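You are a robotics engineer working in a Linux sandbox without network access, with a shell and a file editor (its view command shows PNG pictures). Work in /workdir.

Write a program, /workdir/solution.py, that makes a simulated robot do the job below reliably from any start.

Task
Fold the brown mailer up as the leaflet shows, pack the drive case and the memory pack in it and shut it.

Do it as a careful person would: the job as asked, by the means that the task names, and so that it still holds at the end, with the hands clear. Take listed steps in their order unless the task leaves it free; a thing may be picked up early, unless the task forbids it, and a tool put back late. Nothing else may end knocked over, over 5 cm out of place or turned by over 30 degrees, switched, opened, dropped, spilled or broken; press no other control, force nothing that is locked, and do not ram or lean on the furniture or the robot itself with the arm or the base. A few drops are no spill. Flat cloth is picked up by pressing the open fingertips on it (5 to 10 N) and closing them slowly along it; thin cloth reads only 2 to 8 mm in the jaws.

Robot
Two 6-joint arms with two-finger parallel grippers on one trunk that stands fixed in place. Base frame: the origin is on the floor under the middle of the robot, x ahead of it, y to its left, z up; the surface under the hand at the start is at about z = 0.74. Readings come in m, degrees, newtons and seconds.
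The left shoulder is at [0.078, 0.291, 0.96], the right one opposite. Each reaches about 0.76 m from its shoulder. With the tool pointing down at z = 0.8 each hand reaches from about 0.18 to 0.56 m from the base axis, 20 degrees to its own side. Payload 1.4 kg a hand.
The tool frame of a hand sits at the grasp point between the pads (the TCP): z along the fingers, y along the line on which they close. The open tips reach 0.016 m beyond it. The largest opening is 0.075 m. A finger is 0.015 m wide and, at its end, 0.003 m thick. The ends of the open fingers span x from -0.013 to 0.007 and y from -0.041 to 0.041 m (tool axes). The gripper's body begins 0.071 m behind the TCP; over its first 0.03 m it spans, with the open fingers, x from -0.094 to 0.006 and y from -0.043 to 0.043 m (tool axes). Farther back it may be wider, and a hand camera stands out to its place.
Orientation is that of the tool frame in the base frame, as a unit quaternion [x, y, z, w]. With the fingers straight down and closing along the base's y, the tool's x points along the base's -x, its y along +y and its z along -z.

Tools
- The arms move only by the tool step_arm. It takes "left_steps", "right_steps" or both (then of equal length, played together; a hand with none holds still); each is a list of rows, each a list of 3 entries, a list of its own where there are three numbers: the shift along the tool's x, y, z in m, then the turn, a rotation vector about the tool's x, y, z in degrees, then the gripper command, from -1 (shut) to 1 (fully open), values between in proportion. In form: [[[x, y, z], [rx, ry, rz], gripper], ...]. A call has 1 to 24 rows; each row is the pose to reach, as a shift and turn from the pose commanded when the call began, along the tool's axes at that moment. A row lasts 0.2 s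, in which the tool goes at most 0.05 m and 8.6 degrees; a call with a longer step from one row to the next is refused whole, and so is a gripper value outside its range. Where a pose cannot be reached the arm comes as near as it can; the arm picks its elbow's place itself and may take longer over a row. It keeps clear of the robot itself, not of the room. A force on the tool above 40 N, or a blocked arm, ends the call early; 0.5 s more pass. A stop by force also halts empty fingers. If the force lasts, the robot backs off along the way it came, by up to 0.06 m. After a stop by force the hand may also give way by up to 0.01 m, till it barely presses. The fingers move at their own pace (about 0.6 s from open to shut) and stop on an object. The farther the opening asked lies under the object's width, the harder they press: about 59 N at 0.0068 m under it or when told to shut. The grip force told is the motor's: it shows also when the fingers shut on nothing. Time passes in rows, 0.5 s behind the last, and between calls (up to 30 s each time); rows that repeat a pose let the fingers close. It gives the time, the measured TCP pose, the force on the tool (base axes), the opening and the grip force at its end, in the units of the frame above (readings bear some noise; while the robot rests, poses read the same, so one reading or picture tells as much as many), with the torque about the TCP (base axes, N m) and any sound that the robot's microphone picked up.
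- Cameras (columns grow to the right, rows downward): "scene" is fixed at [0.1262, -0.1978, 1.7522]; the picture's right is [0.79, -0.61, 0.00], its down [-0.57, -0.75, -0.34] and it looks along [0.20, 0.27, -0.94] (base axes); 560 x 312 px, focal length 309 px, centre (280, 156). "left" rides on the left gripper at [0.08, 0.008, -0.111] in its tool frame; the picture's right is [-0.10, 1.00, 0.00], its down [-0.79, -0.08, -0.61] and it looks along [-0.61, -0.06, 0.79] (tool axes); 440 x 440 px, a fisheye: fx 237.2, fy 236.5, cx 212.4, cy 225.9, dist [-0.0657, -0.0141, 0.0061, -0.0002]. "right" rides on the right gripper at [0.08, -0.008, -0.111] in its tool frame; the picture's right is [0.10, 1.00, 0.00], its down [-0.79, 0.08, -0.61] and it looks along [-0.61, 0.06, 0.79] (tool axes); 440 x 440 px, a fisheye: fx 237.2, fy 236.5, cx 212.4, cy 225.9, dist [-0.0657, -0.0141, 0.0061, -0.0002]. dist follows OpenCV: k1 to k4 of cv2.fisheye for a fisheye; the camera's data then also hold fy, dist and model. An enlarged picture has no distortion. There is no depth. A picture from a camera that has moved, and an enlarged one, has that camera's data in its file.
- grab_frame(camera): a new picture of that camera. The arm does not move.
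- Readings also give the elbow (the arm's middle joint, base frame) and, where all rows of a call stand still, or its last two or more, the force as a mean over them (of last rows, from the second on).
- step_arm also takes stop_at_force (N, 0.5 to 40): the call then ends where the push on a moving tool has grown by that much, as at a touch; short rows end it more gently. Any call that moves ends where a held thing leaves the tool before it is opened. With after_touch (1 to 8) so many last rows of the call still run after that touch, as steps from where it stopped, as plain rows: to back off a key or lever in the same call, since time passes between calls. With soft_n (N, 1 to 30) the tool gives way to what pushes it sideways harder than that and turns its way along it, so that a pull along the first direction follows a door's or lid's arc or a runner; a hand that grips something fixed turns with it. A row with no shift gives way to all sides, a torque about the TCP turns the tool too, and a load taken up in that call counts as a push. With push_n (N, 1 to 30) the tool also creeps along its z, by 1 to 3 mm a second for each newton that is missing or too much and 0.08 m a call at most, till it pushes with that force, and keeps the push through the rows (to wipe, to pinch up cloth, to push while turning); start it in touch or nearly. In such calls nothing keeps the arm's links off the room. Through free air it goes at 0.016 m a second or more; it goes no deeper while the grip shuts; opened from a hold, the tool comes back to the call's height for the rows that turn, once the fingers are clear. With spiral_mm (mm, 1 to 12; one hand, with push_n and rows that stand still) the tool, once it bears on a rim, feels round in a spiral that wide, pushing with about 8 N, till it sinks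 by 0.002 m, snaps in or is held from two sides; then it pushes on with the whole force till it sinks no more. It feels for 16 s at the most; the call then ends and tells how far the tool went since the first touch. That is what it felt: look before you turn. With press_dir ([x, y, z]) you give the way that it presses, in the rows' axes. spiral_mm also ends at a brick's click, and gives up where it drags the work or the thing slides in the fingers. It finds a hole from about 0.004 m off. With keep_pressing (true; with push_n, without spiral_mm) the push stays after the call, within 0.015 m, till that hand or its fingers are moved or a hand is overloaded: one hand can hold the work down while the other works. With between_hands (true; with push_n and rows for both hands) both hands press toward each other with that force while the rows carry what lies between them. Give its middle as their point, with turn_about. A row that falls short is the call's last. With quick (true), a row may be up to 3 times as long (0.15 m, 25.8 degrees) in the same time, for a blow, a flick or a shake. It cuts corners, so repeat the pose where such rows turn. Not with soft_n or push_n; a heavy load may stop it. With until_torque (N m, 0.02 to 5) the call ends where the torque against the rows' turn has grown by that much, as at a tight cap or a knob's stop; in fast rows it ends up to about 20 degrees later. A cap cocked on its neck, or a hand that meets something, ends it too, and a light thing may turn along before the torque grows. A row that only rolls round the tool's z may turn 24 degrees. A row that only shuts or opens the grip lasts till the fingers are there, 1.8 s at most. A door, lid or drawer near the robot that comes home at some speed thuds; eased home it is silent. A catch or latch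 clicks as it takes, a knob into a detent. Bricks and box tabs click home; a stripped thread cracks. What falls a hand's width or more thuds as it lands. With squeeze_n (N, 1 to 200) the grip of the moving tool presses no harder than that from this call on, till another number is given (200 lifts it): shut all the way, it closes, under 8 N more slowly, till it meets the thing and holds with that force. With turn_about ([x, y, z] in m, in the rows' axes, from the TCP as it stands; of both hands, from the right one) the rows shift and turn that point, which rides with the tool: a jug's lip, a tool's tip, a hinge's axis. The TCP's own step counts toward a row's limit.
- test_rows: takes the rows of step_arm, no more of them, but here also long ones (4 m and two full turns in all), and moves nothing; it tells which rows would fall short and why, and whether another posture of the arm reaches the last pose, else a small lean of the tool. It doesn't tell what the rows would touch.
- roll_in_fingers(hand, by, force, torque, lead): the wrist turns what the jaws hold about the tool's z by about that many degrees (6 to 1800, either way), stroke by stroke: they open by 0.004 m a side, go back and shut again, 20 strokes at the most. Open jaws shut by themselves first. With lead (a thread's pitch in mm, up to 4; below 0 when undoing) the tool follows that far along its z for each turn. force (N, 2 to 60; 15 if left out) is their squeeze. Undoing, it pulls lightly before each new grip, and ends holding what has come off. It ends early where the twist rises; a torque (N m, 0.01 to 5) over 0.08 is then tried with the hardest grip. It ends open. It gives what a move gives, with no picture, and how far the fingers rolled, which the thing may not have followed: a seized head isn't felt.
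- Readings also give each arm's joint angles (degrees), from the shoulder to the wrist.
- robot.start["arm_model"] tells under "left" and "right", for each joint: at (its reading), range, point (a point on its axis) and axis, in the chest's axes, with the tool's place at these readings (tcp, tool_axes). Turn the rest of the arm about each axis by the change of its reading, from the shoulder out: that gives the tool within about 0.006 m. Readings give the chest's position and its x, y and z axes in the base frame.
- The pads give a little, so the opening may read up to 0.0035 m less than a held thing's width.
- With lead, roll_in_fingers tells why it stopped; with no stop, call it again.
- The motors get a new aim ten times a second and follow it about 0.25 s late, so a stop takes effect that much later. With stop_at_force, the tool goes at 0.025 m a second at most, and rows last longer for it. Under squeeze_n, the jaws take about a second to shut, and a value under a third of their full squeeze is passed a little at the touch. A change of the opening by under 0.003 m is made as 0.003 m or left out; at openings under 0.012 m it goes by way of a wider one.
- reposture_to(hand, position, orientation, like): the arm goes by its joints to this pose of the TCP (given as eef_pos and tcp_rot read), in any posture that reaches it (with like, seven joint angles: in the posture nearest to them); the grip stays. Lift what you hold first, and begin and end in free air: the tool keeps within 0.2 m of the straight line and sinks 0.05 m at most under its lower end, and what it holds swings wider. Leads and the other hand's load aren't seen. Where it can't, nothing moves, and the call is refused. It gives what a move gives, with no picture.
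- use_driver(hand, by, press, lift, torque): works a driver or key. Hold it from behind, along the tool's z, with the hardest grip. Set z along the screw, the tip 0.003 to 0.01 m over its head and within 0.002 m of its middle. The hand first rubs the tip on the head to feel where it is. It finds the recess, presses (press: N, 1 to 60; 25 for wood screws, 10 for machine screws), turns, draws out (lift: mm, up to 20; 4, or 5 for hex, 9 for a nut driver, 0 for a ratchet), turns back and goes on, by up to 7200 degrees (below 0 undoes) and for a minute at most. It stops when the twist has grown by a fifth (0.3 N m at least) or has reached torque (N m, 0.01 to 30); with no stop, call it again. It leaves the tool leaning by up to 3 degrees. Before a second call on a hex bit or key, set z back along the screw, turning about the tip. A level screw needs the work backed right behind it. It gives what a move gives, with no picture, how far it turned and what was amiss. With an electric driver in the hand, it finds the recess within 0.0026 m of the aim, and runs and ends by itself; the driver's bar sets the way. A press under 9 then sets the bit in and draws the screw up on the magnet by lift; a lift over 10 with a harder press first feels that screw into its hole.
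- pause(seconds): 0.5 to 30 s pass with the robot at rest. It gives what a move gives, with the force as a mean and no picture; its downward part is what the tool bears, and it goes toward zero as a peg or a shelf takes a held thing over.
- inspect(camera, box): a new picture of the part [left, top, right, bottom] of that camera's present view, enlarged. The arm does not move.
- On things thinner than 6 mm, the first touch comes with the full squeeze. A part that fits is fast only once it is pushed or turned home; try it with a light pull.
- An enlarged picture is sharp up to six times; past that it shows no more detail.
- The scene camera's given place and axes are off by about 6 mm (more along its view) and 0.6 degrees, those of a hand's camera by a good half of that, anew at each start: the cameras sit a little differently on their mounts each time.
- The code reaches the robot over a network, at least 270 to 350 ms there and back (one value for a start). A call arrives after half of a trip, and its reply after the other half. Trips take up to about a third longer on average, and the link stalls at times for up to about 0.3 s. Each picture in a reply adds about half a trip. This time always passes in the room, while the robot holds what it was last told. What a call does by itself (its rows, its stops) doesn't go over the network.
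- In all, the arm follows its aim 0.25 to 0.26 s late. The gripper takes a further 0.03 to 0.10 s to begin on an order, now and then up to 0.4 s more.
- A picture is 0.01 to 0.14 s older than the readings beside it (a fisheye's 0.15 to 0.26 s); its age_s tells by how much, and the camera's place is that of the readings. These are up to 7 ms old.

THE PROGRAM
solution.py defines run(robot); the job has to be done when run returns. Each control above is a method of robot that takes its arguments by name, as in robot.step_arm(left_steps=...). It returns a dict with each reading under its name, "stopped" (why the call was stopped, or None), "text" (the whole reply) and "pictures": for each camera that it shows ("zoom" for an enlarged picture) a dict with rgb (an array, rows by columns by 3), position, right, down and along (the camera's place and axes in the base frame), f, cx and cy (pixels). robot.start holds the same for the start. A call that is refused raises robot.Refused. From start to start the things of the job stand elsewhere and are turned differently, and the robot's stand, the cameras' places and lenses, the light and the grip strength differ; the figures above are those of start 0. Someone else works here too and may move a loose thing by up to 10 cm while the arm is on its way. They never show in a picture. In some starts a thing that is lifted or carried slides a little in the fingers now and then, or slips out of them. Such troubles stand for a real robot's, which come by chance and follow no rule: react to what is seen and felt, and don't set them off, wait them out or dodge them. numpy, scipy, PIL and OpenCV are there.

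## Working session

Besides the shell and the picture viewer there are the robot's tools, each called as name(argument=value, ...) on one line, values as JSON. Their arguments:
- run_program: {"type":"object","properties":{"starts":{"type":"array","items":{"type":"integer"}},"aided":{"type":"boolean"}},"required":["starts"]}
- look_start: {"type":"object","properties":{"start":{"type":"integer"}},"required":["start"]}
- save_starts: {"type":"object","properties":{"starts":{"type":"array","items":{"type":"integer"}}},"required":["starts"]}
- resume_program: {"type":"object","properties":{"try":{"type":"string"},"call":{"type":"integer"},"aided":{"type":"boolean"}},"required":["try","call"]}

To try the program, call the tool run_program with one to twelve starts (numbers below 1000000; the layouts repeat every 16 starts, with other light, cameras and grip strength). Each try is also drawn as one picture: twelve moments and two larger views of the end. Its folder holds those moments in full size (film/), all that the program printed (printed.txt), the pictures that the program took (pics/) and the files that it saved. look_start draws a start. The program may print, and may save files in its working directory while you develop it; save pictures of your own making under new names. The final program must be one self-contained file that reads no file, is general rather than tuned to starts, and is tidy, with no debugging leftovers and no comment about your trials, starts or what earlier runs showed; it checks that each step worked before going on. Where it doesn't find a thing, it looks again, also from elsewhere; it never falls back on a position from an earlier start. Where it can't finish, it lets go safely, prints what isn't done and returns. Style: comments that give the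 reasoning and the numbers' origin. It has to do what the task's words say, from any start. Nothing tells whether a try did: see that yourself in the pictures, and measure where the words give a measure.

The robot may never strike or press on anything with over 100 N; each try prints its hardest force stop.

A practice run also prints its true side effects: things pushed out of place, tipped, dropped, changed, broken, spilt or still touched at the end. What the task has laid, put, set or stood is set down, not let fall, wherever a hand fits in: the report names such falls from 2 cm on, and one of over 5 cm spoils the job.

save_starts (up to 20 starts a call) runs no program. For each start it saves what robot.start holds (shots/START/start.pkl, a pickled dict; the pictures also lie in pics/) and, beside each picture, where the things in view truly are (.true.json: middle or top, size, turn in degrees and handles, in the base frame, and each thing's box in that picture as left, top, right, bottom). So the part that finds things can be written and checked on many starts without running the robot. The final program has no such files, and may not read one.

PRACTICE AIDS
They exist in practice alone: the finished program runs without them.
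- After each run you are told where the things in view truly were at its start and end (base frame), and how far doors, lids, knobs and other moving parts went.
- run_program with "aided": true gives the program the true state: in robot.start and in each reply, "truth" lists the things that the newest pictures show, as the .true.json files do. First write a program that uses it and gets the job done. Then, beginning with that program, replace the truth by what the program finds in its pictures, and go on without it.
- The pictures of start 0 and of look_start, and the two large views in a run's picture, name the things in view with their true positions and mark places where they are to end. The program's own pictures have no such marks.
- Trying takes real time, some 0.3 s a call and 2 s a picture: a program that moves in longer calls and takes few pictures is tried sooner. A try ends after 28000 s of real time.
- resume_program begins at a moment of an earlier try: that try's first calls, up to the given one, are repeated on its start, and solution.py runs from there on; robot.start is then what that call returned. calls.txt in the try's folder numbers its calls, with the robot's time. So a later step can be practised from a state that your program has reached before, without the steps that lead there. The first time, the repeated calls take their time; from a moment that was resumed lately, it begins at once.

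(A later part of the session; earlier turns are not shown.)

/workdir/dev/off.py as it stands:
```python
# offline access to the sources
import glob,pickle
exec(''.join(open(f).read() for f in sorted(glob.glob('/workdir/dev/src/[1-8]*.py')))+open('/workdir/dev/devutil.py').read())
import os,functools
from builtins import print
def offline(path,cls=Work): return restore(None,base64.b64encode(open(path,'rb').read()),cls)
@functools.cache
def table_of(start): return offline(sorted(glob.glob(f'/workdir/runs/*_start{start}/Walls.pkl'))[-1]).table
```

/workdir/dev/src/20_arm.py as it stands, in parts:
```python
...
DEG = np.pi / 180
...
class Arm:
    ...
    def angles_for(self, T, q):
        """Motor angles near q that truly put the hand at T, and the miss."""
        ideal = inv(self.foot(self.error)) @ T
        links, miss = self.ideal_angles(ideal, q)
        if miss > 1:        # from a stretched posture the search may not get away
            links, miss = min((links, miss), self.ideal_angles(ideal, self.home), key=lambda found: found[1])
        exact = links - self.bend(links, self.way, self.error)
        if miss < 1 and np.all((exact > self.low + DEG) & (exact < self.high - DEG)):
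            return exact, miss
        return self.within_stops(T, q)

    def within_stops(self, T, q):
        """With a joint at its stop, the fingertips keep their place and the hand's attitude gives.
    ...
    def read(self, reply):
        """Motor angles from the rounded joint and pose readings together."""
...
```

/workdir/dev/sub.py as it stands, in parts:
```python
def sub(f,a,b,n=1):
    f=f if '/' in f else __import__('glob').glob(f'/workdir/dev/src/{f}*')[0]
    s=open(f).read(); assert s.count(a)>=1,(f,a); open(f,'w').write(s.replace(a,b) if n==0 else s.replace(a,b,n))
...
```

```bash
cd /workdir; cat dev/src/78_lid.py; cat dev/devutil.py dev/x0.py dev/x2.py dev/build.sh
```

```text
# ------------------------------------------------------------------ the lid

class Lid(Work):
    """Leaflet, steps 6 and 7.

    The lid has no catch: it stays shut because the flap springs against the front wall. So the
    flap is never folded by more than it takes to get it in, and the wings just to a right angle.
    """
    UPRIGHT = Mailer((0, 0, 0)).panel_poses({"back": 90}, np.eye(4))["lid"]
    HELD = 45       # the folded flap's angle while a hand holds the mailer by it: clear of the wings
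    # The way in, with the fingertips astride lid and flap: their angles, the opening, the hand's
    # roll, and the force downward and toward the lid that the two creases then take.
    ROOF = np.array([(16, 52, 64, 0, 0, 0), (19, 68, 64, -4, 1.4, 0), (23, 90, 62, -8, 2.5, 0.8),
                     (25, 108, 58, -10, 3.2, 1.5), (27, 117, 51, -10, 3.5, 1.3), (34, 117, 48.5, 0, 3.2, 0),
                     (45, 117, 47, 13, 2.4, 0), (56, 117, 47, 20, 2.1, 0), (66, 115, 48, 26, 2.1, 0)])

    def on_lid(self, T):
        """Carry a pose given for the upright lid along to where the lid leans."""
        return self.box.panel_poses()["lid"] @ inv(self.box.frame @ self.UPRIGHT) @ T

    def pinch_lid(self, side):
        """Take the upright lid by one wing, with the fingertips reaching past the wing's crease."""
        T = self.on_lid(self.box.hand(side, (54, 66, 108), -90, 77, -90))
        before = shifted(T, self.way(side, (0, 85, 20)))
        self.rig.move({self.arm[side]: self.reach(side, before, grip_for(44)) + stroke(before, T, 15)
                       + [(T, NO_LOAD, SHUT)] * 6})
        self.pinched(side, "the lid")

    def bend(self, arm, at, first, last, force, most, lead=20):
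        """Push a panel round its crease; at(angle) gives the pose, the way to push and the grip.

        The arm is as soft as the card, so the command stays just ahead of the angle that the
        hand has truly reached, and the force grows as long as the hand trails.
        """
        reached = aim = first
        for _ in range(int(abs(last - first) / lead) + 12):
            goal = min(last, max(aim, reached + lead))
            self.push(arm, [(T, force * way, grip) for T, way, grip in map(at, steps(aim, goal, 8))])
            aim = goal
            tips, way = [apply(at(a)[0], TIP * Z) for a in (aim, aim - 10)], at(aim - 5)[1]
            lag = (tips[0] - apply(arm.loaded_pose(), TIP * Z)) @ way
            reached = aim - 10 * lag / ((tips[0] - tips[1]) @ way)
            if (aim == last and reached > last - 4) or (force >= most and (aim == last or aim - reached > lead)):
                break
            force = np.clip(force + min(0.25 * lag, 1.2), 1, most)
        note(self, arm, f'bent {aim:.0f} {reached:.0f} F{force:.1f}')  # dbg

    def steer(self, arm, legs, most=3):
        """Go through lists of (pose, force, grip); between them, add the force that was missing."""
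        extra = np.zeros(3)
        for leg in legs:
            self.rig.move({arm: [(T, force + extra, grip) for T, force, grip in leg]})
            lag = apply(arm.goal, TIP * Z) - apply(arm.loaded_pose(), TIP * Z)
            extra = np.clip(extra + 0.2 * lag, -most, most)
            note(self, arm, f'{lag}')  # dbg

    def flap_hand(self, side, lid, flap):
        """A hand on the faces of the flap; the right one leans more, so that both fit there."""
        upright = Mailer(self.box.place).panel_poses({"back": 90})["flap"]
        T = self.box.hand(side, (54, 25, 182), -90, 50 - 5 * side, -90)
        return self.box.panel_poses({"lid": lid, "flap": flap})["flap"] @ inv(upright) @ T

    def pinch_flap(self, side, flap):
        T = self.flap_hand(side, 0, flap)
        before = T @ pose(-70 * Z)
        self.rig.move({self.arm[side]: self.reach(side, before, grip_for(50)) + [before] + stroke(before, T, 15)
                       + [(T, NO_LOAD, SHUT)] * 6})
        self.pinched(side, "the flap")

    def fold_flap(self, top=110):
        """One hand holds the lid and the other rolls the flap over.

        The wrist rolls by about 85 degrees at most, so for the rest both hands tip the lid back.
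        """
        rig, left, right = self.rig, self.rig.left, self.rig.right
        if self.again:
            self.review("lid", "flap")
        self.go(-1, self.box.hand(-1, (0, 200, 150), -60, 40, -90))
        self.pinch_lid(1)
        self.look({"lid": 0})
        self.hold(1)
        now, upright = min(self.box.fold["flap"], self.HELD), left.goal
        self.pinch_flap(-1, now)

        def roll(angles):
            tips = [self.tipped(55 * X, 0, -np.interp(a, (60, top), (0, 27))) for a in angles]
            rig.move({left: [(T @ upright, -2 * Z) for T in tips],
                      right: [T @ self.flap_hand(-1, 0, a) for T, a in zip(tips, angles)]})

        roll([*steps(now, 60, 7), *steps(60, top, 4)])
        self.dwell(4)
        note(self, right, 'dwelt'); note(self, left, truth_of(rig.reply).get('brown mailer', {}).get('tilt'))  # dbg
        roll(steps(top, self.HELD, 4))
        self.box.fold["flap"] = self.HELD
        self.pinched(-1, "the flap")
        self.hand_over(-1)

    def hand_over(self, side):
        """This hand, which has the flap, holds the mailer from now on."""
        if self.holder:
            self.let_go(-side, 90)
        self.look({"lid": 0, "flap": self.HELD})
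        self.hold(side)
        self.press(side, 7)

    def take_flap(self, side):
        if self.holder is not self.arm[side]:
            if not self.holder:
                self.look({"lid": 0, "flap": 60})
            self.pinch_flap(side, self.HELD)
            self.hand_over(side)

    def straddle(self, side, ahead, past, opening):
        """An open hand astride a wing; its near pad ends `ahead` of the lid, `past` the wing's crease."""
        return self.on_lid(self.box.hand(side, (54 - ahead, 82 - past, 106), -90, np.interp(past, (-20, 35), (62, 80)),
                                         -90, (0, -opening / 2, TIP)))

    def wing_hand(self, side, deg, final, clear=0.0):
        """Pose, way to push and grip; from 125 degrees on, the hand goes straight in, 1 mm a degree."""
        arc = min(deg, 125)
        (out, ahead), (back, behind) = polar(41, arc), polar(1, arc - 90)
        off = clear + np.interp(deg, (0, 90, 125), (6, 3, 1.4))
        past, ahead = deg - arc - out - off * back, ahead + off * behind
        ahead = np.interp(deg, (125, 150), (ahead, final - 1.4))
        opening = np.interp(deg, (100, 125, 150), (56, 42, final))
        T = self.straddle(side, ahead, past, opening)
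        way = self.straddle(side, ahead - behind * (deg < 125), past + back, opening) - T
        return T, unit(way[:3, 3]), grip_for(opening)

    def fold_wing(self, side):
        """Fold a wing till it and the lid fit between jaws 31 mm apart; it springs back to 88 degrees."""
        arm, wing, final = self.arm[side], ("wing", side), 31
        self.take_flap(-side)
        first, _, grip = self.wing_hand(side, 0, final, 16)
        before = first @ pose(-25 * Z)
        self.rig.move({arm: self.reach(side, before, grip) + stroke(before, first, 15)
                       + [first, self.wing_hand(side, 0, final, 6)[0]]})
        self.bend(arm, lambda a: self.wing_hand(side, a, final), 0, 150, 3, 8)
        self.push(arm, [(arm.goal, NO_LOAD, arm.grip)] * 2)
        self.dwell(6)
        note(self, arm, f'dwelt {arm.opening}')  # dbg
        self.push(arm, [(self.straddle(side, *row), NO_LOAD, grip_for(row[2])) for row in (
            (final, 48, final + 2), (45, 48, 52), *((60, past, 70) for past in (46, 40, 20, 0, -25, -50)))])
        self.look({"lid": 0, "flap": self.HELD, wing: 87})
        require(self.box.fold[wing] > 70, "a wing did not stay folded")

    def hold_ridge(self, side, force):
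        """Press on a side wall's outer edge, which finds its way between the slightly open tips."""
        rig, arm = self.rig, self.arm[side]
        T = self.box.hand(side, (20, 95, 58.5), 0, 45, -90, (0, 4, TIP))
        before = T @ pose(-30 * Z)
        rig.move({arm: self.reach(side, before, grip_for(8)) + stroke(before, T @ pose(-10 * Z), 7)})
        rig.settle(arm)
        rig.move({arm: stroke(arm.goal, T, 4) + [(T, self.way(side, (0, -1.5, -f))) for f in steps(0, force, 3)]})

    def lean_lid(self):
        """Draw the lid forward by the flap, so that it stays leaning, and let go."""
        left = self.rig.left

        def lean(a, force):
            P = self.box.panel_poses({"lid": a})["lid"]
            along = min(7, force / np.tan(max(a, 1) * DEG))     # with this the load is downward only
            return self.flap_hand(1, a, np.interp(a, (20, 38), (46, 35))), force * P[:3, 2] - along * P[:3, 0], SHUT

        stops = (0, 12, 22, 30, 38, 38)
        self.steer(left, [[lean(a, min(2.4, 0.5 + a / 6)) for a in steps(p, q, 3)] for p, q in zip(stops, stops[1:])])
        self.dwell(6)
        T = lean(22, 0)[0]
        self.rig.move({left: [lean(a, (a - 22) / 8) for a in steps(38, 22, 3)]
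                       + [(T, NO_LOAD, grip_for(g)) for g in (12, 24, 36, 36)] + stroke(T, T @ pose(-55 * Z), 15)})

    def roof_row(self, k, above=0.0):
        """The waypoint at row k of ROOF; the near fingertip is 42 mm down the flap."""
        lid, flap, opening, roll, down, back = (np.interp(k, range(len(self.ROOF)), c) for c in self.ROOF.T)
        # A lid that has been down before rests lower, and the way begins lower by as much.
        lower = max(min(lid, 27) + self.box.fold["lid"] - 23 - lid, 0) if self.again else 0
        at = apply(self.box.panel_poses({"lid": lid + lower, "flap": flap})["flap"], (219.5 + 42, 15, 0))
        R = self.box.hand(1, 0 * Z, -90, 36, -90, roll=roll + lower)[:3, :3]
        return pose(at + above * Z - R @ (0, -opening / 2, TIP), R), self.way(1, (back, 0, -down)), grip_for(opening)

    def tuck_flap(self):
        """Bring the lid down with the flap bent under it, till the flap is inside the front wall."""
        first = self.roof_row(0, 30)
        self.rig.move({self.rig.left: self.reach(1, first[0], first[2]) + [first]
                       + [self.roof_row(0, h) for h in steps(30, 0, 7)]})
        self.steer(self.rig.left, [[self.roof_row(k) for k in steps(row, row + 1, 0.25)]
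                                   for row in range(len(self.ROOF) - 1)])

    def lid_hand(self, deg, opening=68, roll=-7):
        """The left hand's far pad on the lid: its pose, the way to push and the grip."""
        lid = self.box.panel_poses({"lid": deg})["lid"]
        R = self.box.hand(1, 0 * Z, -90, 36, -90, roll=roll)[:3, :3]
        return pose(apply(lid, (181.5, 18, 0)) - R @ (0, opening / 2, TIP), R), lid[:3, 2], grip_for(opening)

    def press_shut(self):
        """Take the near finger off the flap and push the lid home with the far one."""
        rig, left = self.rig, self.rig.left
        rows = [self.lid_hand(67, 48, roll) for roll in steps(26, 0, 6)]
        rows += [self.lid_hand(68, g, (48 - g) / 3) for g in steps(48, 68, 4)]
        rig.move({left: [(T, -3.5 * Z, grip) for T, _, grip in rows]})
        self.bend(left, self.lid_hand, 68, 92, 4, 10, 10)
        rig.move({left: [(left.goal, -8 * Z)]})
        self.dwell(8)
        note(self, left, 'dwelt')  # dbg
        rig.move({left: [(left.goal, -3 * Z), left.goal] + stroke(left.goal, shifted(left.goal, 70 * Z), 8)})

    def shut(self):
        box = self.box
        if self.again:
            self.look({"lid": 0.6 * box.fold["lid"], "flap": 60})
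        if box.fold["lid"] < 14:
            self.take_flap(1)
            self.holder = None
        self.hold_ridge(-1, 18)
        if box.fold["lid"] < 14:
            self.lean_lid()
            box.fold["lid"] = 20
        box.fold["flap"] = 54
        self.review("lid")
        require(box.fold["lid"] > 14, "the lid did not stay leaning")
        self.tuck_flap()
        self.look({"lid": 66, "flap": 115})
        require(box.fold["lid"] > 58 and box.fold["flap"] > 95, "the flap did not go in")
        self.press_shut()
        box.fold.update(lid=90, flap=90)
        self.rise(-1, 40)
        for side in self.arm:
            self.stand_by(side)
        self.dwell(5)
        self.review("lid", "flap")
        require(box.fold["lid"] > 84, "the lid does not stay shut")


# ---- development helpers
import pickle, base64, sys, zlib
np.set_printoptions(precision=1,suppress=True,linewidth=200)
def tname(k):
    if isinstance(k,tuple): return 'brown mailer '+('left ' if k[1]>0 else 'right ')+{'outer':'outer wall','top':'wall top','inner':'inner wall','wing':'lid wing'}.get(k[0],k[0])
    return 'brown mailer '+{'front':'front wall','back':'back wall','flap':'tuck flap'}.get(k,k)
def short(k): return (k[0].replace('front ear','fe').replace('back ear','be')+('L' if k[1]>0 else 'R')) if isinstance(k,tuple) else k
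def truth_of(r): return {t['name']:t for t in r.get('truth',[])}
class D: G=None; T={}; fresh={}; seen={}; n=0; t=0; calls=0
def saw(r):
    T=truth_of(r); D.T.update(T); D.fresh.update(T); D.t=r.get('t',D.t)
def changes(T):
    new=[k for k in PANELS if tname(k) in T and abs(T[tname(k)]['now']-D.seen.get(k,0))>1.9]
    D.seen.update({k:T[tname(k)]['now'] for k in new})
    return ' '.join(f"{short(k)}={D.seen[k]:.0f}" for k in new)
def true_frame(T):
    m=T.get('brown mailer')
    if not m: return None
    A=[(0,0)];B=[m['centre'][:2]]
    for k,p in (('front',(-54,0)),('back',(54,0)),(('outer',1),(0,93)),(('outer',-1),(0,-93))):
        if tname(k) in T: A.append(p);B.append(T[tname(k)]['pivot'][:2])
    A=np.array(A,float);B=np.array(B)*1000; a=A-A.mean(0);b=B-B.mean(0); y0=(m['yaw']+90)*DEG
    yaw=np.degrees(np.arctan2((a[:,0]*b[:,1]-a[:,1]*b[:,0]).sum()+8000*np.sin(y0),(a*b).sum()+8000*np.cos(y0)))
    return on_table(*(B.mean(0)-rot(Z,yaw)[:2,:2]@A.mean(0)),yaw)
def true_state(T):
    F=true_frame(T)
    if F is None or D.G is None: return None,{}
    return place_of(D.G@F),{'floor':T['brown mailer']['tilt'],**{k:T[tname(k)]['now'] for k in PANELS if tname(k) in T}}
def packed(views): return [dict(lens={**v.lens,'rgb':cv2.imencode('.png',v.rgb)[1]},camera=v.camera,open=np.packbits(v.open)) for v in views]
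def unpacked(vs):
    out=[]
    for d in vs:
        v=View({**d['lens'],'rgb':cv2.imdecode(d['lens']['rgb'],1)},d['camera']); v.open=np.unpackbits(d['open'])[:v.open.size].reshape(v.open.shape)>0; out.append(v)
    return out
def print(*a,**k):
    import builtins
    with open('out.txt','a') as f: builtins.print(*a,**k,file=f)
    if a and str(a[0]).startswith(('Trouble','Not','The mailer','Calibrating')): builtins.print(*a,**k)
def surveyed(place,views):
    F=true_frame(D.T)
    if F is not None: D.G=on_table(*place)@inv(F); print('G',place-place_of(F))
    pickle.dump(dict(views=packed(views),place=place,truth=D.T,G=D.G),open('survey.pkl','wb')); D.fresh={}
def keep(w,name):
    print(f'--- {name} t={D.t:.0f} call {D.calls}')
    t=w.table
    d=dict(arms=[a.__dict__ for a in w.rig.arms],fix=w.rig.scene_fix,lens={**w.rig.scene.lens,'rgb':None},box=w.box.__dict__,items=[i.__dict__ for i in w.items],G=D.G,
           top=np.packbits(t.top),leaf=np.packbits(t.leaflet==0),points=np.float32(t.points),holder=w.holder and w.holder.side,in_hand=w.in_hand)
    open(name+'.pkl','wb').write(zlib.compress(pickle.dumps(d)))
def restore(robot,blob,cls=None):
    d=pickle.loads(zlib.decompress(base64.b64decode(blob)))
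    def new(c,x): o=c.__new__(c); o.__dict__.update(x); return o
    rig=new(Rig,dict(robot=robot,arms=[new(Arm,{'adrift':False,**x}) for x in d['arms']],clicks=0,carrying=None,scene_fix=d['fix'],scene=View({**d['lens'],'rgb':np.zeros((312,560,3),np.uint8)})))
    rig.left,rig.right=rig.arms; D.G=d['G']
    if robot: rig.take(robot.start)
    p=Plan(); un=lambda b:np.unpackbits(b)[:p.shape[0]*p.shape[1]].reshape(p.shape)>0
    table=new(Table,dict(plan=p,top=un(d['top']),inside=p.distance(~un(d['top'])),leaflet=p.distance(un(d['leaf'])),points=d['points']))
    w=Job(rig); w.box,w.table,w.items=new(Mailer,d['box']),table,[new(Item,{'packed':None,**x}) for x in d['items']]
    w.holder,w.in_hand=d['holder'] and w.arm[d['holder']],d['in_hand']
    return w
def trouble():
    import traceback
    print('  TROUBLE at',[f.name for f in traceback.extract_tb(sys.exc_info()[2])][1:-1],'call',D.calls)
def resume(robot,name,count=99):
    w=restore(robot,STATE); S=w.agenda(); i=[s[1].__name__+''.join('LR'[a<0] for a in s[2:]) for s in S].index(name); w.do(S[i:i+count]); return w
def note(w,arm,label,pt=(0,0,TIP)):
    print('  ',label,apply(inv(w.box.frame),apply(arm.loaded_pose(),pt)),np.round(w.box.frame[:3,:3].T@arm.force),changes(truth_of(w.rig.reply)))
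def true_item(name):
    t=D.T.get(name)
    if t and D.G is not None: return place_of(D.G@on_table(t['centre'][0]*1000,t['centre'][1]*1000,t['yaw']))
def item_error(w,item,place):
    p=true_item(item.name)
    if p is not None: return np.r_[(place-p)[:2],wrap(place[2]-p[2],180)]
def dump_item(w,item,view,label):
    D.m=getattr(D,'m',0)+1
    pickle.dump(dict(views=packed([view]),name=item.name,label=label,box=w.box.__dict__,place=true_item(item.name),truth=D.T.get(item.name)),open(f'item{D.m:02d}.pkl','wb'))
def in_box(w):
    for it in w.items:
        p=true_item(it.name)
        if p is not None: print('  in box',it.name,place_of(inv(D.G@true_frame(D.T))@on_table(*p)),D.T[it.name]['centre'][2],D.T[it.name]['tilt'])
USE_TRUTH=False
fit_really=globals().get('fit_mailer')
def fit_mailer(box,views,folds,*a,**k):
    D.n+=1; place,fold=true_state(D.fresh); was=box.place.copy(); f=sys._getframe(2)
    label=f"{type(f.f_locals.get('self')).__name__}.{f.f_code.co_name}+{f.f_lineno-f.f_code.co_firstlineno}"
    pickle.dump(dict(views=packed(views),box=box.__dict__,folds=folds,place=place,fold=fold,label=label,truth=D.fresh,G=D.G),open(f'look{D.n:02d}.pkl','wb'))
    try: out=fit_really(box,views,folds,*a,**k)
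    except Failed:
        print('NOT RECOGNISED',box.quality[0]); out=dict.fromkeys(folds,0)
        if not USE_TRUTH: raise
    seen=' '.join(f"{short(k)}:{box.fold[k]:.0f}"+(f"({box.fold[k]-fold[k]:+.0f})" if k in fold else '') for k in folds)
    print(f'L{D.n}',label,box.place,'' if place is None else f'err {box.place-place}',seen,'q',getattr(box,'quality',[0])[0],'|',changes(D.fresh))
    if USE_TRUTH and place is not None:
        box.place=place; box.fold.update({k:v for k,v in fold.items() if k!='floor' or k in folds})
    D.fresh={}
    return out
class Counted:
    def __init__(s,r): s.r=r; s.start=r.start; s.Refused=r.Refused
    def __getattr__(s,n):
        def call(**k):
            D.calls+=1; r=getattr(s.r,n)(**k); D.t=r.get('t',D.t)
            f=sys._getframe(1); names=[]
            while f and len(names)<6: names.append(f.f_code.co_name); f=f.f_back
            open('log.txt','a').write(f"#{D.calls} {n} {names} {[(a,len(b) if isinstance(b,list) else b) for a,b in k.items()]}\n{r['text'][:1500] if n=='step_arm' else ''}\n"); return r
        return call
run_really=run
def run(robot):
    try: run_really(Counted(robot))
    except Failed as e:
        import traceback,builtins
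        for p in (print,builtins.print): p('FAILED',e,[f.name for f in traceback.extract_tb(e.__traceback__)][2:-1])
USE_TRUTH=False
def run_really(robot):
    w=resume(robot,'press_home',1)
    for k in range(2):
        for a in w.rig.arms: w.rig.find_command(a)
    w.do(w.agenda()[9:11])
#!/bin/bash
# build.sh experiment.py [state.pkl]
cd /workdir
cat dev/src/[1-8]*.py dev/devutil.py > solution.py
if [ -n "$2" ]; then echo "STATE='$(base64 -w0 $2)'" >> solution.py; fi
cat $1 >> solution.py
python3 -m py_compile solution.py
```

```bash
cd /workdir; cat dev/dry.py; cat dev/sub.py; nproc
```

```text
# kinematic dry run of the whole job on a saved layout
import sys,json,time
exec(open('/workdir/dev/off.py').read())
import builtins
def dry(s,parts=(0,1,2,3)):
    st=pickle.load(open(f'/workdir/shots/{s}/start.pkl','rb')); st.setdefault('text','')
    T={}
    for f in glob.glob(f'/workdir/shots/{s}/pics/*.true.json'):
        d=json.load(open(f)); T.update({t['name']:t for t in (d['things'] if isinstance(d,dict) else d)})
    tp=lambda n,o=0:np.r_[np.array(T[n]['centre'][:2])*1000,T[n]['yaw']+o]
    class Rb:
        start=st
        def pause(**k): return None
    rig=Rig(Rb); rig.take=lambda r:None; rig.reply={}
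    for a in rig.arms: a.goal=a.true_pose()
    box=Mailer(tp('brown mailer',90))
    ex,ey,eyaw,lx=LAY[s]; F=on_table(ex,ey,eyaw); p=Plan()
    table=Table.__new__(Table); table.plan=p; table.top=p.cover([rectangle(0,700,-460,460)],F); table.inside=p.distance(~table.top)
    table.leaflet=p.distance(p.cover([rectangle(lx,lx+180,-230,210)],F)); table.points=np.concatenate([apply(F,[(lx+155*f,y,255*f) for y in range(-230,211,12)]) for f in np.linspace(0,1,22)])
    job=Job(rig); job.box,job.table=box,table; items=job.items
    if os.environ.get('CAL'):
        for a,b in zip(rig.arms,offline(os.environ['CAL']).rig.arms): a.error=b.error; a.goal=a.true_pose()
    for i in items: i.place=tp(i.name); i.find=(lambda i:lambda *a:((box.place if i.place is None else i.place).copy(),1))(i)
    leaf=cKDTree(table.points); worst={}
    def move(paths,**o):
        f=sys._getframe(1); name=f.f_code.co_name
        if name in ('push','go','come_down','bend','steer'): name=f.f_back.f_code.co_name+'>'+name
        for k in range(max(map(len,paths.values()))):
            for arm,path in paths.items():
                if k>=len(path): continue
                pt=path[k]; Tt,load,arm.grip=(*pt,arm.grip)[:3] if isinstance(pt,tuple) else (pt,NO_LOAD,arm.grip)
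                q,miss=arm.command_for(Tt,load); arm.q=arm.aim.copy(); arm.sent=q; arm.opening=37.5*(arm.grip+1); arm.force=np.zeros(3); arm.torque=np.zeros(3)
                H=hand_points(Tt,arm.opening); oth=rig.arms[arm is rig.left]
                mg=np.minimum(arm.aim-arm.low,arm.high-arm.aim)/DEG; m=dict(**{f'J{mg.argmin()+1}':mg.min()-float(os.environ.get('MARGIN',0))},miss=-miss+1,leaf=min(leaf.query(H)[0].min(),leaf.query(forearm_points(arm,arm.aim))[0].min()-38)-12,stand=gap_to_stand(arm.chain(q)[0])-2,hand=cKDTree(hand_points(oth.goal,oth.opening)).query(H)[0].min()-20)
                if name not in ('pick','set_down','shift','lay_on_table','put','run','through'): m['item']=cKDTree(np.concatenate([[(0,0,0)]]+[i.points() for i in items if i.place is not None])).query(H)[0].min()-10
                if 'press_ridge' in name or 'take_side' in name: m['lid']=cKDTree(box.points()[box.points()[:,2]>TABLE+68]).query(H)[0].min()-12
                for kk,v in m.items():
                    if v<0: key=f'{name}/{arm.name[0]}/{kk}'; worst[key]=min(worst.get(key,0),round(v))
    rig.move=move; Sides.clamp_side=lambda s,side:move({s.arm[side]:[s.side_hand(side,95,17,g,0) for g in (32,9)]}); ct=Sides.click_tabs; job.click_tabs=lambda side:(ct(job,side),setattr(rig,'clicks',rig.clicks+1)); rig.settle=lambda *a,**k:None; rig.look=lambda a:None
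    park(rig,*rig.arms)
    fp=job.flat_place(); P0=[i.place.copy() for i in items]
    job.make_room()
    moved=[f'{i.name[:3]}->{i.place.round()}' for i,q in zip(items,P0) if np.abs(i.place-q).max()>1]
    for _,f,*a in job.agenda()[1:]:
        f(*a)
        if f.__name__=='press_home': box.place=box.place+eval(os.environ.get('SHIFT','0'))
    builtins.print(s,fp[0],*moved,worst)
LAY={0:(215,80,4,455),1:(250,-60,8,465),2:(272,-20,1,470),3:(222,-45,2,445),4:(278,0,7,465),5:(335,-60,-3,430),6:(240,-135,-2,465),7:(182,0,0,455),8:(352,-45,-1,465),9:(160,-110,-6,465),10:(170,25,0,460),11:(230,0,2,470),12:(305,-45,-1,470),13:(175,50,0,465),14:(150,20,2,470),15:(155,-80,-6,465)}
def require(c,m):
    if not c and ('room' in m or 'gets at' in m or 'free way' in m): builtins.print('REQ',m,[sys._getframe(k).f_code.co_name for k in (2,3,4)])
def print(*a,**k): pass
dump_item=note=keep=in_box=item_error=print
def look(self,e=None):
    self.track(); self.box.fold.update(e or {})
Work.look=look; Packing.holds=Packing.search=lambda *a:None
if __name__=='__main__':
    for s in sys.argv[1:]: dry(int(s))
def sub(f,a,b,n=1):
    f=f if '/' in f else __import__('glob').glob(f'/workdir/dev/src/{f}*')[0]
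    s=open(f).read(); assert s.count(a)>=1,(f,a); open(f,'w').write(s.replace(a,b) if n==0 else s.replace(a,b,n))
def cut(f,a,b,new):
    """replace from the text a up to (not including) the text b (None: the end)"""
    f=f if '/' in f else __import__('glob').glob(f'/workdir/dev/src/{f}*')[0]
    s=open(f).read(); i=s.index(a); j=len(s) if b is None else s.index(b,i+1); open(f,'w').write(s[:i]+new+s[j:])
2
```

```bash
cd /workdir; export OMP_NUM_THREADS=1; python3 - <<'E'
exec(open('dev/sub.py').read())
sub('20',"        return self.within_stops(T, q)\n","        return min((self.within_stops(T, np.clip(first, self.low + DEG, self.high - DEG)) for first in (exact, q)),\n                   key=lambda found: found[1])\n")
E
for sh in "(0,0,0)" "(0,0,10)" "(0,0,-10)" "(25,25,0)" "(0,0,4)" "(0,0,-4)"; do echo $sh; CAL=runs/089_start112/crease.pkl SHIFT="$sh" python3 dev/dry.py 0; done
```

```text
(0,0,0)
0 375 mem->[ 320. -284.  250.] {'fold_ear/r/miss': -2, 'fold_wing/r/miss': -1}
(0,0,10)
REQ the right hand has no free way ['reach', 'fold_wing', 'dry']
0 375 mem->[ 320. -284.  250.] {'fold_ear/r/miss': -2, 'pinch_flap/r/miss': -24, 'fold_wing/r/miss': -23, 'bend>push/r/miss': -8}
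(0,0,-10)
REQ the left hand has no free way ['reach', 'fold_wing', 'dry']
0 375 mem->[ 320. -284.  250.] {'fold_ear/r/miss': -2, 'pinch_lid/l/miss': -16, 'roll/l/miss': -3, 'let_go/l/miss': -18, 'fold_wing/l/miss': -1, 'pinch_flap/l/miss': -2}
(25,25,0)
0 375 mem->[ 320. -284.  250.] {'fold_ear/r/miss': -2, 'fold_wing/l/miss': -3, 'fold_wing/r/miss': -13}
(0,0,4)
0 375 mem->[ 320. -284.  250.] {'fold_ear/r/miss': -2, 'fold_wing/r/miss': -3}
(0,0,-4)
0 375 mem->[ 320. -284.  250.] {'fold_ear/r/miss': -2}
```

```bash
cd /workdir; for d in runs/085_* runs/086_* runs/089_*; do echo -n "$d: "; grep -A3 -- '--- fold_flap' $d/out.txt | grep '^L' | head -1 | cut -c1-90; echo; done | grep -v '^$'
```

```text
runs/085_start100: L29 Job.fold_flap+10 [419.5  -4.2   1. ] err [-1.1  0.1 -0.4] lid:2(+2) q 0.88 | 
runs/085_start101: L29 Job.fold_flap+10 [420.8  -1.2   0.8] err [-0.5 -0.3  0.1] lid:2(+1) q 0.88 | back=90
runs/085_start102: L29 Job.fold_flap+10 [421.4   2.4   1.2] err [-0.4  0.1 -0.4] lid:2(+1) q 0.88 | 
runs/085_start104: L30 Job.fold_flap+10 [422.2  -0.8   1. ] err [-1.  -0.3 -0.7] lid:1(+1) q 0.86 | lid=-1
runs/085_start106: L30 Job.fold_flap+10 [418.6  -1.7   1.1] err [-1.3  0.8 -0.6] lid:2(+1) q 0.82 | 
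runs/085_start107: L30 Job.fold_flap+10 [420.7  -0.9   0.6] err [-0.2 -0.7 -1. ] lid:2(+2) q 0.9 | back=90
runs/085_start108: L31 Job.fold_flap+10 [425.4   1.8   1. ] err [-0.7 -0.6 -0.2] lid:2(+1) q 0.84 | 
runs/085_start109: L30 Job.fold_flap+10 [420.3  -1.    0.8] err [-0.6 -0.3 -0.7] lid:2(+2) q 0.84 | back=90
runs/085_start111: 
runs/085_start114: L33 Job.fold_flap+10 [419.3  -2.7   0.5] err [-0.4 -0.  -0.7] lid:1(+1) q 0.87 | back=90
runs/086_start103: 
runs/086_start105: L31 Job.fold_flap+10 [415.   -2.5  10.5] err [ 0.2 -0.5  0. ] lid:-2(+1) q 0.91 | 
runs/086_start108: 
runs/086_start110: 
runs/086_start111: 
runs/086_start114: 
runs/089_start103: 
runs/089_start110: 
runs/089_start112: 
runs/089_start113: L33 Job.fold_flap+10 [405.4  28.2   0.4] err [ 0.3 -0.8 -0.4] lid:2(+1) q 0.86 | back=90
runs/089_start114: 
runs/089_start115: L30 Job.fold_flap+10 [411.2  13.1  -2.1] err [-0.3 -1.8 -0.4] lid:2(+2) q 0.86 | back=90
runs/089_start117: L33 Job.fold_flap+10 [420.5 -15.6   6.3] err [-0.2 -0.9 -0.4] lid:1(+1) q 0.86 | 
runs/089_start127: 
```

```bash
cd /workdir; ls runs/087_start111/*.pkl; dev/build.sh dev/x2.py runs/087_start111/press_ridgeR.pkl; tail -20 runs/087_start111/out.txt
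```

```text
runs/087_start111/close_sideL.pkl
runs/087_start111/close_sideR.pkl
runs/087_start111/fold_earsL.pkl
runs/087_start111/fold_earsR.pkl
runs/087_start111/let_stand.pkl
runs/087_start111/look01.pkl
runs/087_start111/look02.pkl
runs/087_start111/look03.pkl
runs/087_start111/look04.pkl
runs/087_start111/look05.pkl
runs/087_start111/look06.pkl
runs/087_start111/look07.pkl
runs/087_start111/look08.pkl
runs/087_start111/look09.pkl
runs/087_start111/look10.pkl
runs/087_start111/look11.pkl
runs/087_start111/look12.pkl
runs/087_start111/look13.pkl
runs/087_start111/look14.pkl
runs/087_start111/look15.pkl
runs/087_start111/press_ridgeL.pkl
runs/087_start111/press_ridgeR.pkl
   0 [-32.2 -83.   82. ] [ 2. -5.  1.] topR=18 innerR=10
   3 [-32.2 -76.9  77. ] [ 2. -5.  1.] topR=41
   6 [-33.  -72.2  70.7] [ 0. -2.  3.] topR=64
   9 [-32.6 -71.5  62.6] [0. 0. 2.] topR=90
   12 [-33.5 -73.   57.3] [-2. -3.  5.] topR=99 innerR=13
   15 [-32.2 -75.6  52.5] [-3. -2.  8.] innerR=38
   18 [-31.4 -75.9  50.9] [-2. -2.  7.] innerR=42
   deep [-19.5 -93.6  21.3] [-0.  1.  2.] innerR=54
   shut 8.5 [-16.9 -86.6  21.2] [2. 3. 3.] topR=74 innerR=106
   1 [-17.1 -87.4  21.9] [ 0.  1. 19.] topR=77 innerR=104
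heard: click, click
   2 [-17.6 -86.7  21.7] [ 0.  2. 20.] topR=80 innerR=101
--- press_ridgeR t=575 call 136
L14 Job.press_ridge+7 [422.9   2.6   0.6] err [ 0.1 -0.1 -0.1]  q 0.81 | 
   over 3.1 [-22.1 -88.9  76.5] [ 1.  0. -0.] 
   ridge [-22.1 -87.8  66. ] [-0. -0. 19.] innerR=99
   up [-23.5 -88.7  86.8] [ 0.  1. -2.] 
--- let_stand t=595 call 147
L15 Job.let_stand+6 [420.8   3.    1.4] err [-0.7 -0.2  0.2] lid:1 outerL:89(-1) outerR:88(-1) q 0.93 | innerL=98
The mailer is folded, packed and shut.
```

resume_program(try="087_start111", call=304, aided=true)

```text
start 111: the program ran to its end; ended at 766 s after 111 calls; force stops 0; side effects: none; picture: runs/090_start111/film.png
truly, at the start (base frame, m): brown mailer middle [0.358, -0.137, 0.741], turned -48.0 degrees; drive case middle [0.315, 0.313, 0.748], turned -173.0 degrees; brown mailer inside top [0.361, -0.135, 0.743], turned -48.0 degrees; memory pack middle [0.293, -0.359, 0.748], turned 133.0 degrees; brown mailer left inner wall middle [0.23, 0.005, 0.741], turned to 0.0 degrees (shut 90.0, open 0.0); brown mailer left wall top middle [0.252, -0.02, 0.741], turned to 0.0 degrees (shut 90.0, open 0.0); brown mailer front wall middle [0.295, -0.193, 0.741], turned to 0.0 degrees (shut 90.0, open 0.0); brown mailer left outer wall middle [0.275, -0.045, 0.741], turned to -0.0 degrees (shut 90.0, open 0.0); brown mailer right front ear middle [0.372, -0.277, 0.741], turned to -0.0 degrees (shut 90.0, open 0.0); brown mailer left back ear middle [0.344, 0.003, 0.741], turned to 0.0 degrees (shut 90.0, open 0.0); brown mailer right outer wall middle [0.44, -0.23, 0.741], turned to -0.0 degrees (shut 90.0, open 0.0); brown mailer left front ear middle [0.22, -0.108, 0.741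], turned to -0.0 degrees (shut 90.0, open 0.0); brown mailer right wall top middle [0.463, -0.255, 0.741], turned to 0.0 degrees (shut 90.0, open 0.0); brown mailer left lid wing middle [0.413, 0.052, 0.741], turned to 0.0 degrees (shut 90.0, open 0.0); brown mailer right inner wall middle [0.485, -0.28, 0.741], turned to 0.0 degrees (shut 90.0, open 0.0); brown mailer back wall middle [0.421, -0.081, 0.741], turned to -0.0 degrees (shut 90.0, open 0.0)
truly, at the end (base frame, m): brown mailer middle [0.423, -0.001, 0.741], turned -89.0 degrees; drive case middle [0.429, 0.018, 0.751], turned 91.0 degrees; brown mailer inside top [0.427, -0.001, 0.743], turned -89.0 degrees; memory pack middle [0.428, -0.056, 0.751], turned -179.0 degrees; brown mailer left lid wing middle [0.475, 0.105, 0.855], turned to 1.3 degrees (shut 90.0, open 0.0); brown mailer right lid wing middle [0.48, -0.104, 0.855], turned to 0.0 degrees (shut 90.0, open 0.0); brown mailer right wall top middle [0.425, -0.091, 0.803], turned to 87.3 degrees (shut 90.0, open 0.0); brown mailer left wall top middle [0.421, 0.089, 0.802], turned to 92.9 degrees (shut 90.0, open 0.0); brown mailer right outer wall middle [0.425, -0.095, 0.772], turned to 89.5 degrees (shut 90.0, open 0.0); brown mailer left outer wall middle [0.421, 0.092, 0.772], turned to 89.5 degrees (shut 90.0, open 0.0); brown mailer right front ear middle [0.394, -0.092, 0.771], turned to 89.5 degrees (shut 90.0, open 0.0); brown mailer right inner wall middle [0.425, -0.087, 0.773], turned to 92.0 degrees (shut 90.0, open 0.0); brown mailer right back ear middle [0.455, -0.09, 0.771], turned to 89.5 degrees (shut 90.0, open 0.0); brown mailer left inner wall middle [0.421, 0.085, 0.772], turned to 86.4 degrees (shut 90.0, open 0.0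); brown mailer left front ear middle [0.39, 0.088, 0.771], turned to 89.5 degrees (shut 90.0, open 0.0); brown mailer lid middle [0.477, 0.0, 0.855], turned to 0.7 degrees (shut 90.0, open 0.0)
truly, parts that move: brown mailer left inner wall turns from 90 (shut) to 0 (open) degrees: 0 at the start, 0 to 99.8 on the way, 86.4 at the end; brown mailer left wall top turns from 90 (shut) to 0 (open) degrees: 0 at the start, 0 to 94 on the way, 92.9 at the end; brown mailer front wall turns from 90 (shut) to 0 (open) degrees: 0 at the start, 0 to 89.4 on the way, 89.4 at the end; brown mailer left outer wall turns from 90 (shut) to 0 (open) degrees: -0 at the start, -0 to 90.4 on the way, 89.5 at the end; brown mailer right front ear turns from 90 (shut) to 0 (open) degrees: -0 at the start, -0 to 89.5 on the way, 89.5 at the end; brown mailer left back ear turns from 90 (shut) to 0 (open) degrees: 0 at the start, 0 to 90 on the way, 89.5 at the end; brown mailer right outer wall turns from 90 (shut) to 0 (open) degrees: -0 at the start, -0 to 89.7 on the way, 89.5 at the end; brown mailer left front ear turns from 90 (shut) to 0 (open) degrees: -0 at the start, -0 to 90 on the way, 89.5 at the end
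The mailer is folded, packed and shut.
The mailer is folded, packed and shut.
```

```bash
cd /workdir; cat runs/090_start111/out.txt
```

```text
--- press_home t=0 call 0
   over 88.2 [-20.4 -85.8  76.7] [ 0. -0. -1.] front=89 feL=90 beL=90 outerL=90 topL=81 innerL=100 feR=90 outerR=90 topR=80 innerR=100
   ridge [-22.8 -86.9  66. ] [ 1. -0. 21.] topR=90 innerR=91
   deep [ -26.8 -100.    14.9] [ 1. -1.  1.] back=89
   shut 8.5 [-23.9 -87.4  15. ] [ 3.  2. -0.] 
   over 91.5 [-17.8  87.7  78.2] [ 2. -1. -0.] 
   ridge [-21.8  88.2  66.9] [-2.  1. 24.] topL=94 innerL=86
L1 Job.press_home+10 [421.6   0.8   1.1] err [-0.5 -1.2  0.1] lid:1(+0) outerL:88(-2) outerR:99(+9) q 0.89 | topR=88
The mailer is folded, packed and shut.
adrift left [ 0.2  0.1  0.3 -0.4  0.   0.1] [ 0.2  0.9 -0.6  0.4  0.5  0.2]
adrift right [ 0.1  0.3 -0.4  0.4  0.  -0. ] [ 0.3  1.1 -0.8  0.6  0.4  0.3]
adrift left [-0.   0.2 -0.3  0.2  0.1  0.1] [ 0.3  1.  -0.6  0.4  0.5  0.6]
adrift right [-0.   0.   0.1 -0.1  0.1  0. ] [ 0.4  1.  -0.8  0.6  0.5  0.4]
--- pack_memory t=643 call 34
over memory pack [ 291.  -359.4  -47.4] 0.77 [ 0.1  0.4 -0.2]
   memory pack 43.0 [-138.6 -358.7    2.8] [-2.  0.  1.] 
L2 Job.put+14 [421.8   1.9   1. ] err [-0.3 -0.1  0.1]  q 0.89 | 
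   over [  3.1 -28.7  28.8] [-0.  0.  0.] 
   down [  2.2 -28.1   6.6] [ 1. -0.  4.] 
L3 Job.lies_inside+4 [421.4  -3.4   1.1] err [-0.6 -1.3  0.1]  q 0.84 | 
  in box memory pack [   5.   -48.1 -179.1] 0.751 0
  in box drive case [-101.7  316.1 -174.1] 0.748 0
inside [  4.7 -46.6   0.9] 0.78 [-1.   0.3  0.2]
--- pack_drive t=712 call 74
over drive case [313.1 312.4   7.8] 0.83 [-1.9  0.2  1. ]
   drive case 37.699999999999996 [-105.8  317.4    0.1] [-0. -0.  1.] beR=90
L4 Job.put+14 [421.7  -2.6   1.4] err [-0.4 -0.4  0.4]  q 0.81 | 
   over [13.  31.7 30.5] [-3.  3.  0.] 
   low [ 8.9 30.8 11.6] [ 1. -2. -1.] 
   down [ 4.4 26.1  6.3] [-4.  3. -0.] 
L5 Job.lies_inside+4 [420.7  -2.8   1.3] err [-1.3 -0.6  0.3]  q 0.85 | 
  in box memory pack [  3.9 -55.1 179.9] 0.751 0
  in box drive case [ 6.4 18.9 89.9] 0.751 0
inside [  6.4  18.9 -90.3] 0.82 [-1.4 -0.6  0.2]
The mailer is folded, packed and shut.
```

View /workdir/runs/090_start111/film.png

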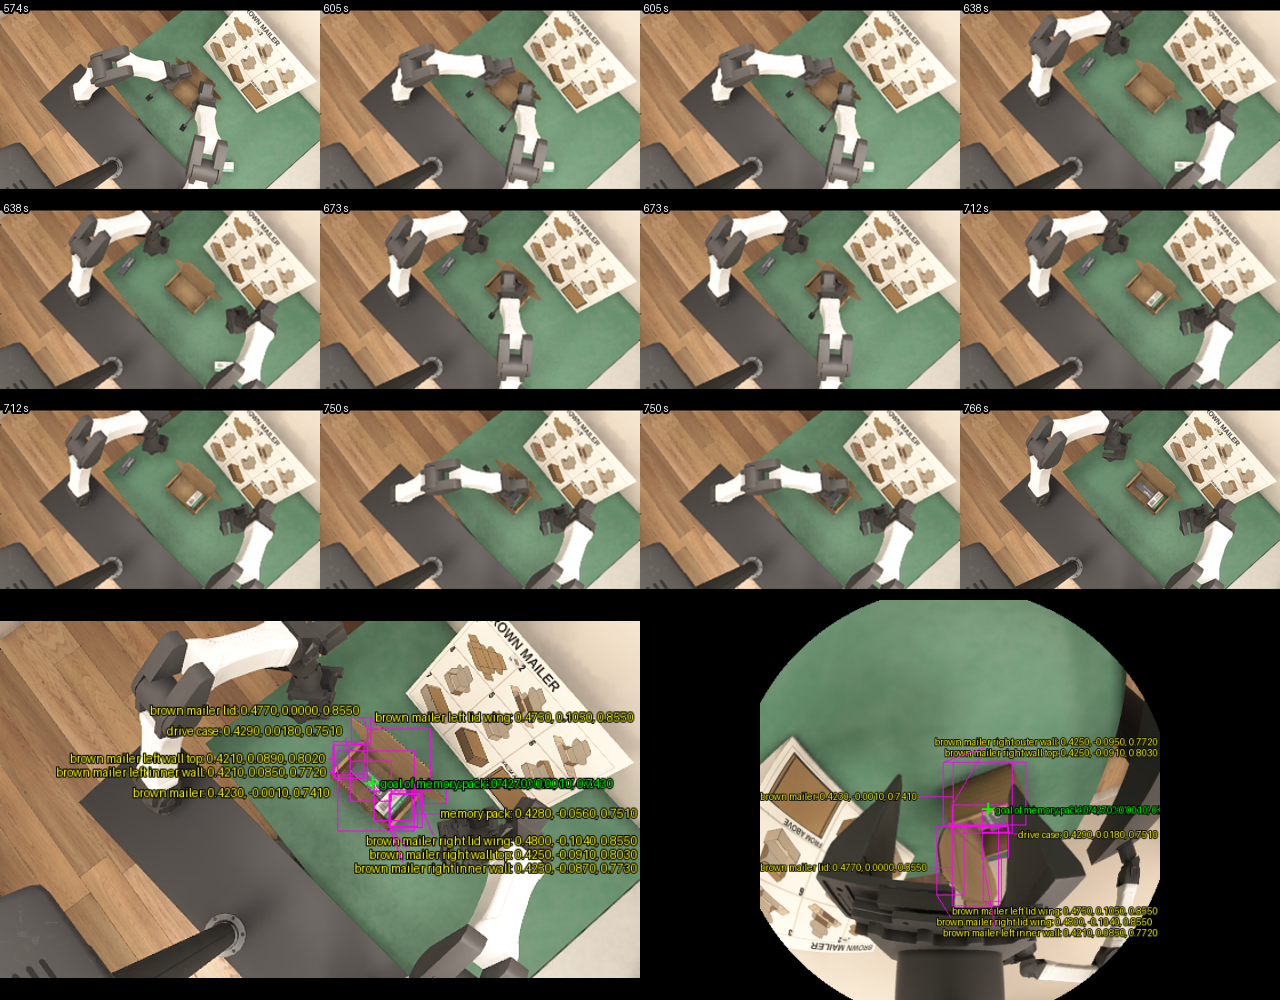

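```bash
cd /workdir; ls runs/089_start117 | head -80 | tr '\n' ' '; echo; cat runs/089_start117/printed.txt; sed -n '/--- pack_memory/,/--- fold_flap/p' runs/089_start117/out.txt | cut -c1-200
```

```text
calls.txt close_sideL.pkl close_sideR.pkl crease.pkl film film.png fold_earsL.pkl fold_earsR.pkl fold_flap.pkl fold_wingL.pkl fold_wingR.pkl item01.pkl item02.pkl item03.pkl item04.pkl item05.pkl item06.pkl item07.pkl log.txt look01.pkl look02.pkl look03.pkl look04.pkl look05.pkl look06.pkl look07.pkl look08.pkl look09.pkl look10.pkl look11.pkl look12.pkl look13.pkl look14.pkl look15.pkl look16.pkl look17.pkl look18.pkl look19.pkl look20.pkl look21.pkl look22.pkl look23.pkl look24.pkl look25.pkl look26.pkl look27.pkl look28.pkl look29.pkl look30.pkl look31.pkl look32.pkl look33.pkl look34.pkl look35.pkl look36.pkl look37.pkl look38.pkl look39.pkl look40.pkl look41.pkl look42.pkl make_room.pkl out.txt pack_drive.pkl pack_memory.pkl pics press_home.pkl printed.txt shut.pkl solution.py stand_back.pkl stand_front.pkl survey.pkl 
Trouble in pressing the sides home: left hand out of reach, approached as far as the arm can: row 18 (row 18: the arm would meet the other arm; short by 0.02 m and 0.0 degrees).
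Trouble in packing the drive case: stopped in row 16 (left hand): the held thing left the tool; the commanded pose is now the measured one.
Trouble in packing the drive case: no hand gets at the drive case.
Trouble in packing the drive case: no hand gets at the drive case.
Trouble in folding the right wing: the right hand has no free way.
The mailer is folded, packed and shut.
--- pack_memory t=606 call 300
over memory pack [ 489.4 -405.1   39. ] 0.71 [-0.1 -0.7  0.2]
   memory pack 43.0 [  27.4 -397.9    4.2] [ 1. -1.  1.] back=89 lid=-1
L28 Job.put+14 [417.5 -12.5   6.5] err [-0.5 -0.2  0.4]  q 0.84 | 
   over [  0.8 -27.8  28.2] [-1. -1. -0.] 
   down [ -0.4 -27.1   6.4] [ 1. -1.  0.] 
L29 Job.lies_inside+4 [418.6 -15.7   6.3] err [ 0.2 -0.8 -0.2]  q 0.77 | 
  in box memory pack [  0.6 -50.   -0.6] 0.751 0
  in box drive case [113.4 365.7 162.4] 0.748 0
inside [  1.2 -48.4   0.2] 0.71 [0.6 0.4 0.7]
--- pack_drive t=678 call 340
over drive case [487.5 364.1 -11. ] 0.78 [-2.3  2.4  0.2]
   drive case 37.5 [111.4 368.2   2.8] [ 0.  0. -0.] 
stopped: stopped in row 16 (left hand): the held thing left the tool; the commanded pose is now the measured one
Trouble in packing the drive case: stopped in row 16 (left hand): the held thing left the tool; the commanded pose is now the measured one.
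  TROUBLE at ['pack_drive', 'put', 'through', 'move'] call 351
L30 Job.lies_inside+4 [418.5 -14.6   6.7] err [0.2 0.3 0.3]  q 0.82 | 
  in box memory pack [  0.7 -49.6  -0.6] 0.751 0
  in box drive case [ 20.9 194.7 111.4] 0.748 180
inside [  3.9 -55.5   4.9] 0.5 [  11.6 -250.2   73.8]
search drive case [415.3 181.1 -63. ] 0.63
Trouble in packing the drive case: no hand gets at the drive case.
  TROUBLE at ['pack_drive', 'put', 'pick'] call 364
L31 Job.lies_inside+4 [418.1 -16.3   6.5] err [-0.1 -1.4  0.1]  q 0.85 | 
  in box memory pack [  0.7 -49.6  -0.6] 0.751 0
  in box drive case [ 20.9 194.7 111.4] 0.748 180
inside [  2.6 -49.7  -0. ] 0.42 [   9.1 -246.3   68.7]
search drive case [413.7 173.9 -61.8] 0.62
Trouble in packing the drive case: no hand gets at the drive case.
  TROUBLE at ['pack_drive', 'put', 'pick'] call 377
L32 Job.lies_inside+4 [417.5 -14.7   6.6] err [-0.7  0.2  0.2]  q 0.8 | 
  in box memory pack [  0.7 -49.6  -0.6] 0.751 0
  in box drive case [ 20.9 194.7 111.4] 0.748 180
inside [  2.1 -56.1   0.2] 0.5 [   8.8 -251.1   69. ]
--- fold_flap t=766 call 389
```

```bash
cd /workdir; grep -l "left the tool" runs/*/out.txt | while read f; do echo $f; grep -B3 -A2 "left the tool" $f | grep -B3 -A2 -i "stopped" | cut -c1-160 | grep -i -B3 -A2 "drive\|memory" | head -12; done | head -120
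```

```text
runs/083_start1/out.txt
runs/083_start14/out.txt
runs/083_start3/out.txt
runs/083_start8/out.txt
runs/083_start9/out.txt
runs/085_start100/out.txt
runs/085_start102/out.txt
runs/085_start104/out.txt
runs/085_start106/out.txt
runs/085_start107/out.txt
runs/085_start108/out.txt
runs/085_start109/out.txt
runs/085_start114/out.txt
runs/086_start103/out.txt
runs/086_start105/out.txt
runs/086_start108/out.txt
runs/086_start110/out.txt
runs/086_start111/out.txt
runs/086_start114/out.txt
runs/089_start103/out.txt
runs/089_start110/out.txt
runs/089_start112/out.txt
runs/089_start113/out.txt
runs/089_start115/out.txt
runs/089_start117/out.txt
   15 [-30.7 -71.4  51.2] [-1. -0.  6.] innerR=38
   18 [-31.  -74.8  47.7] [-1. -1.  2.] innerR=51
--
--- pack_drive t=678 call 340
over drive case [487.5 364.1 -11. ] 0.78 [-2.3  2.4  0.2]
   drive case 37.5 [111.4 368.2   2.8] [ 0.  0. -0.] 
stopped: stopped in row 16 (left hand): the held thing left the tool; the commanded pose is now the measured one
Trouble in packing the drive case: stopped in row 16 (left hand): the held thing left the tool; the commanded pose is now the measured one.
  TROUBLE at ['pack_drive', 'put', 'through', 'move'] call 351
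L30 Job.lies_inside+4 [418.5 -14.6   6.7] err [0.2 0.3 0.3]  q 0.82 | 
runs/089_start127/out.txt
```

```bash
cd /workdir; grep -A14 '^#351 ' runs/089_start117/log.txt | cut -c1-260; ls runs/089_start117/*.txt runs/*.txt 2>/dev/null
```

```text
#351 step_arm ['send', 'move', 'through', 'put', 'pack_drive', 'succeeds'] [('left_steps', 22)]
t: 697.1
left_eef_pos: [0.3918, 0.1301, 0.859]
left_tcp_rot: [0.64, 0.749, 0.038, 0.167]
left_ft_force: [-0.9, 1.8, 1.3]
left_ft_torque: [-0.05, 0.0, -0.04]
left_opening: 0.0223
left_grip_force: 0.1
left_joint angles: [33.0, 16.6, 0.0, 115.2, 28.5, 91.9, -48.4]
left_elbow: [0.1401, 0.248, 1.213]
right_eef_pos: [0.4347, -0.2333, 0.8764]
right_tcp_rot: [-0.525, 0.826, 0.159, 0.131]
right_ft_force: [-2.7, 0.3, -0.8]
right_ft_torque: [-0.01, -0.02, -0.03]
right_opening: 0.075
runs/089_start117/calls.txt
runs/089_start117/log.txt
runs/089_start117/out.txt
runs/089_start117/printed.txt
```

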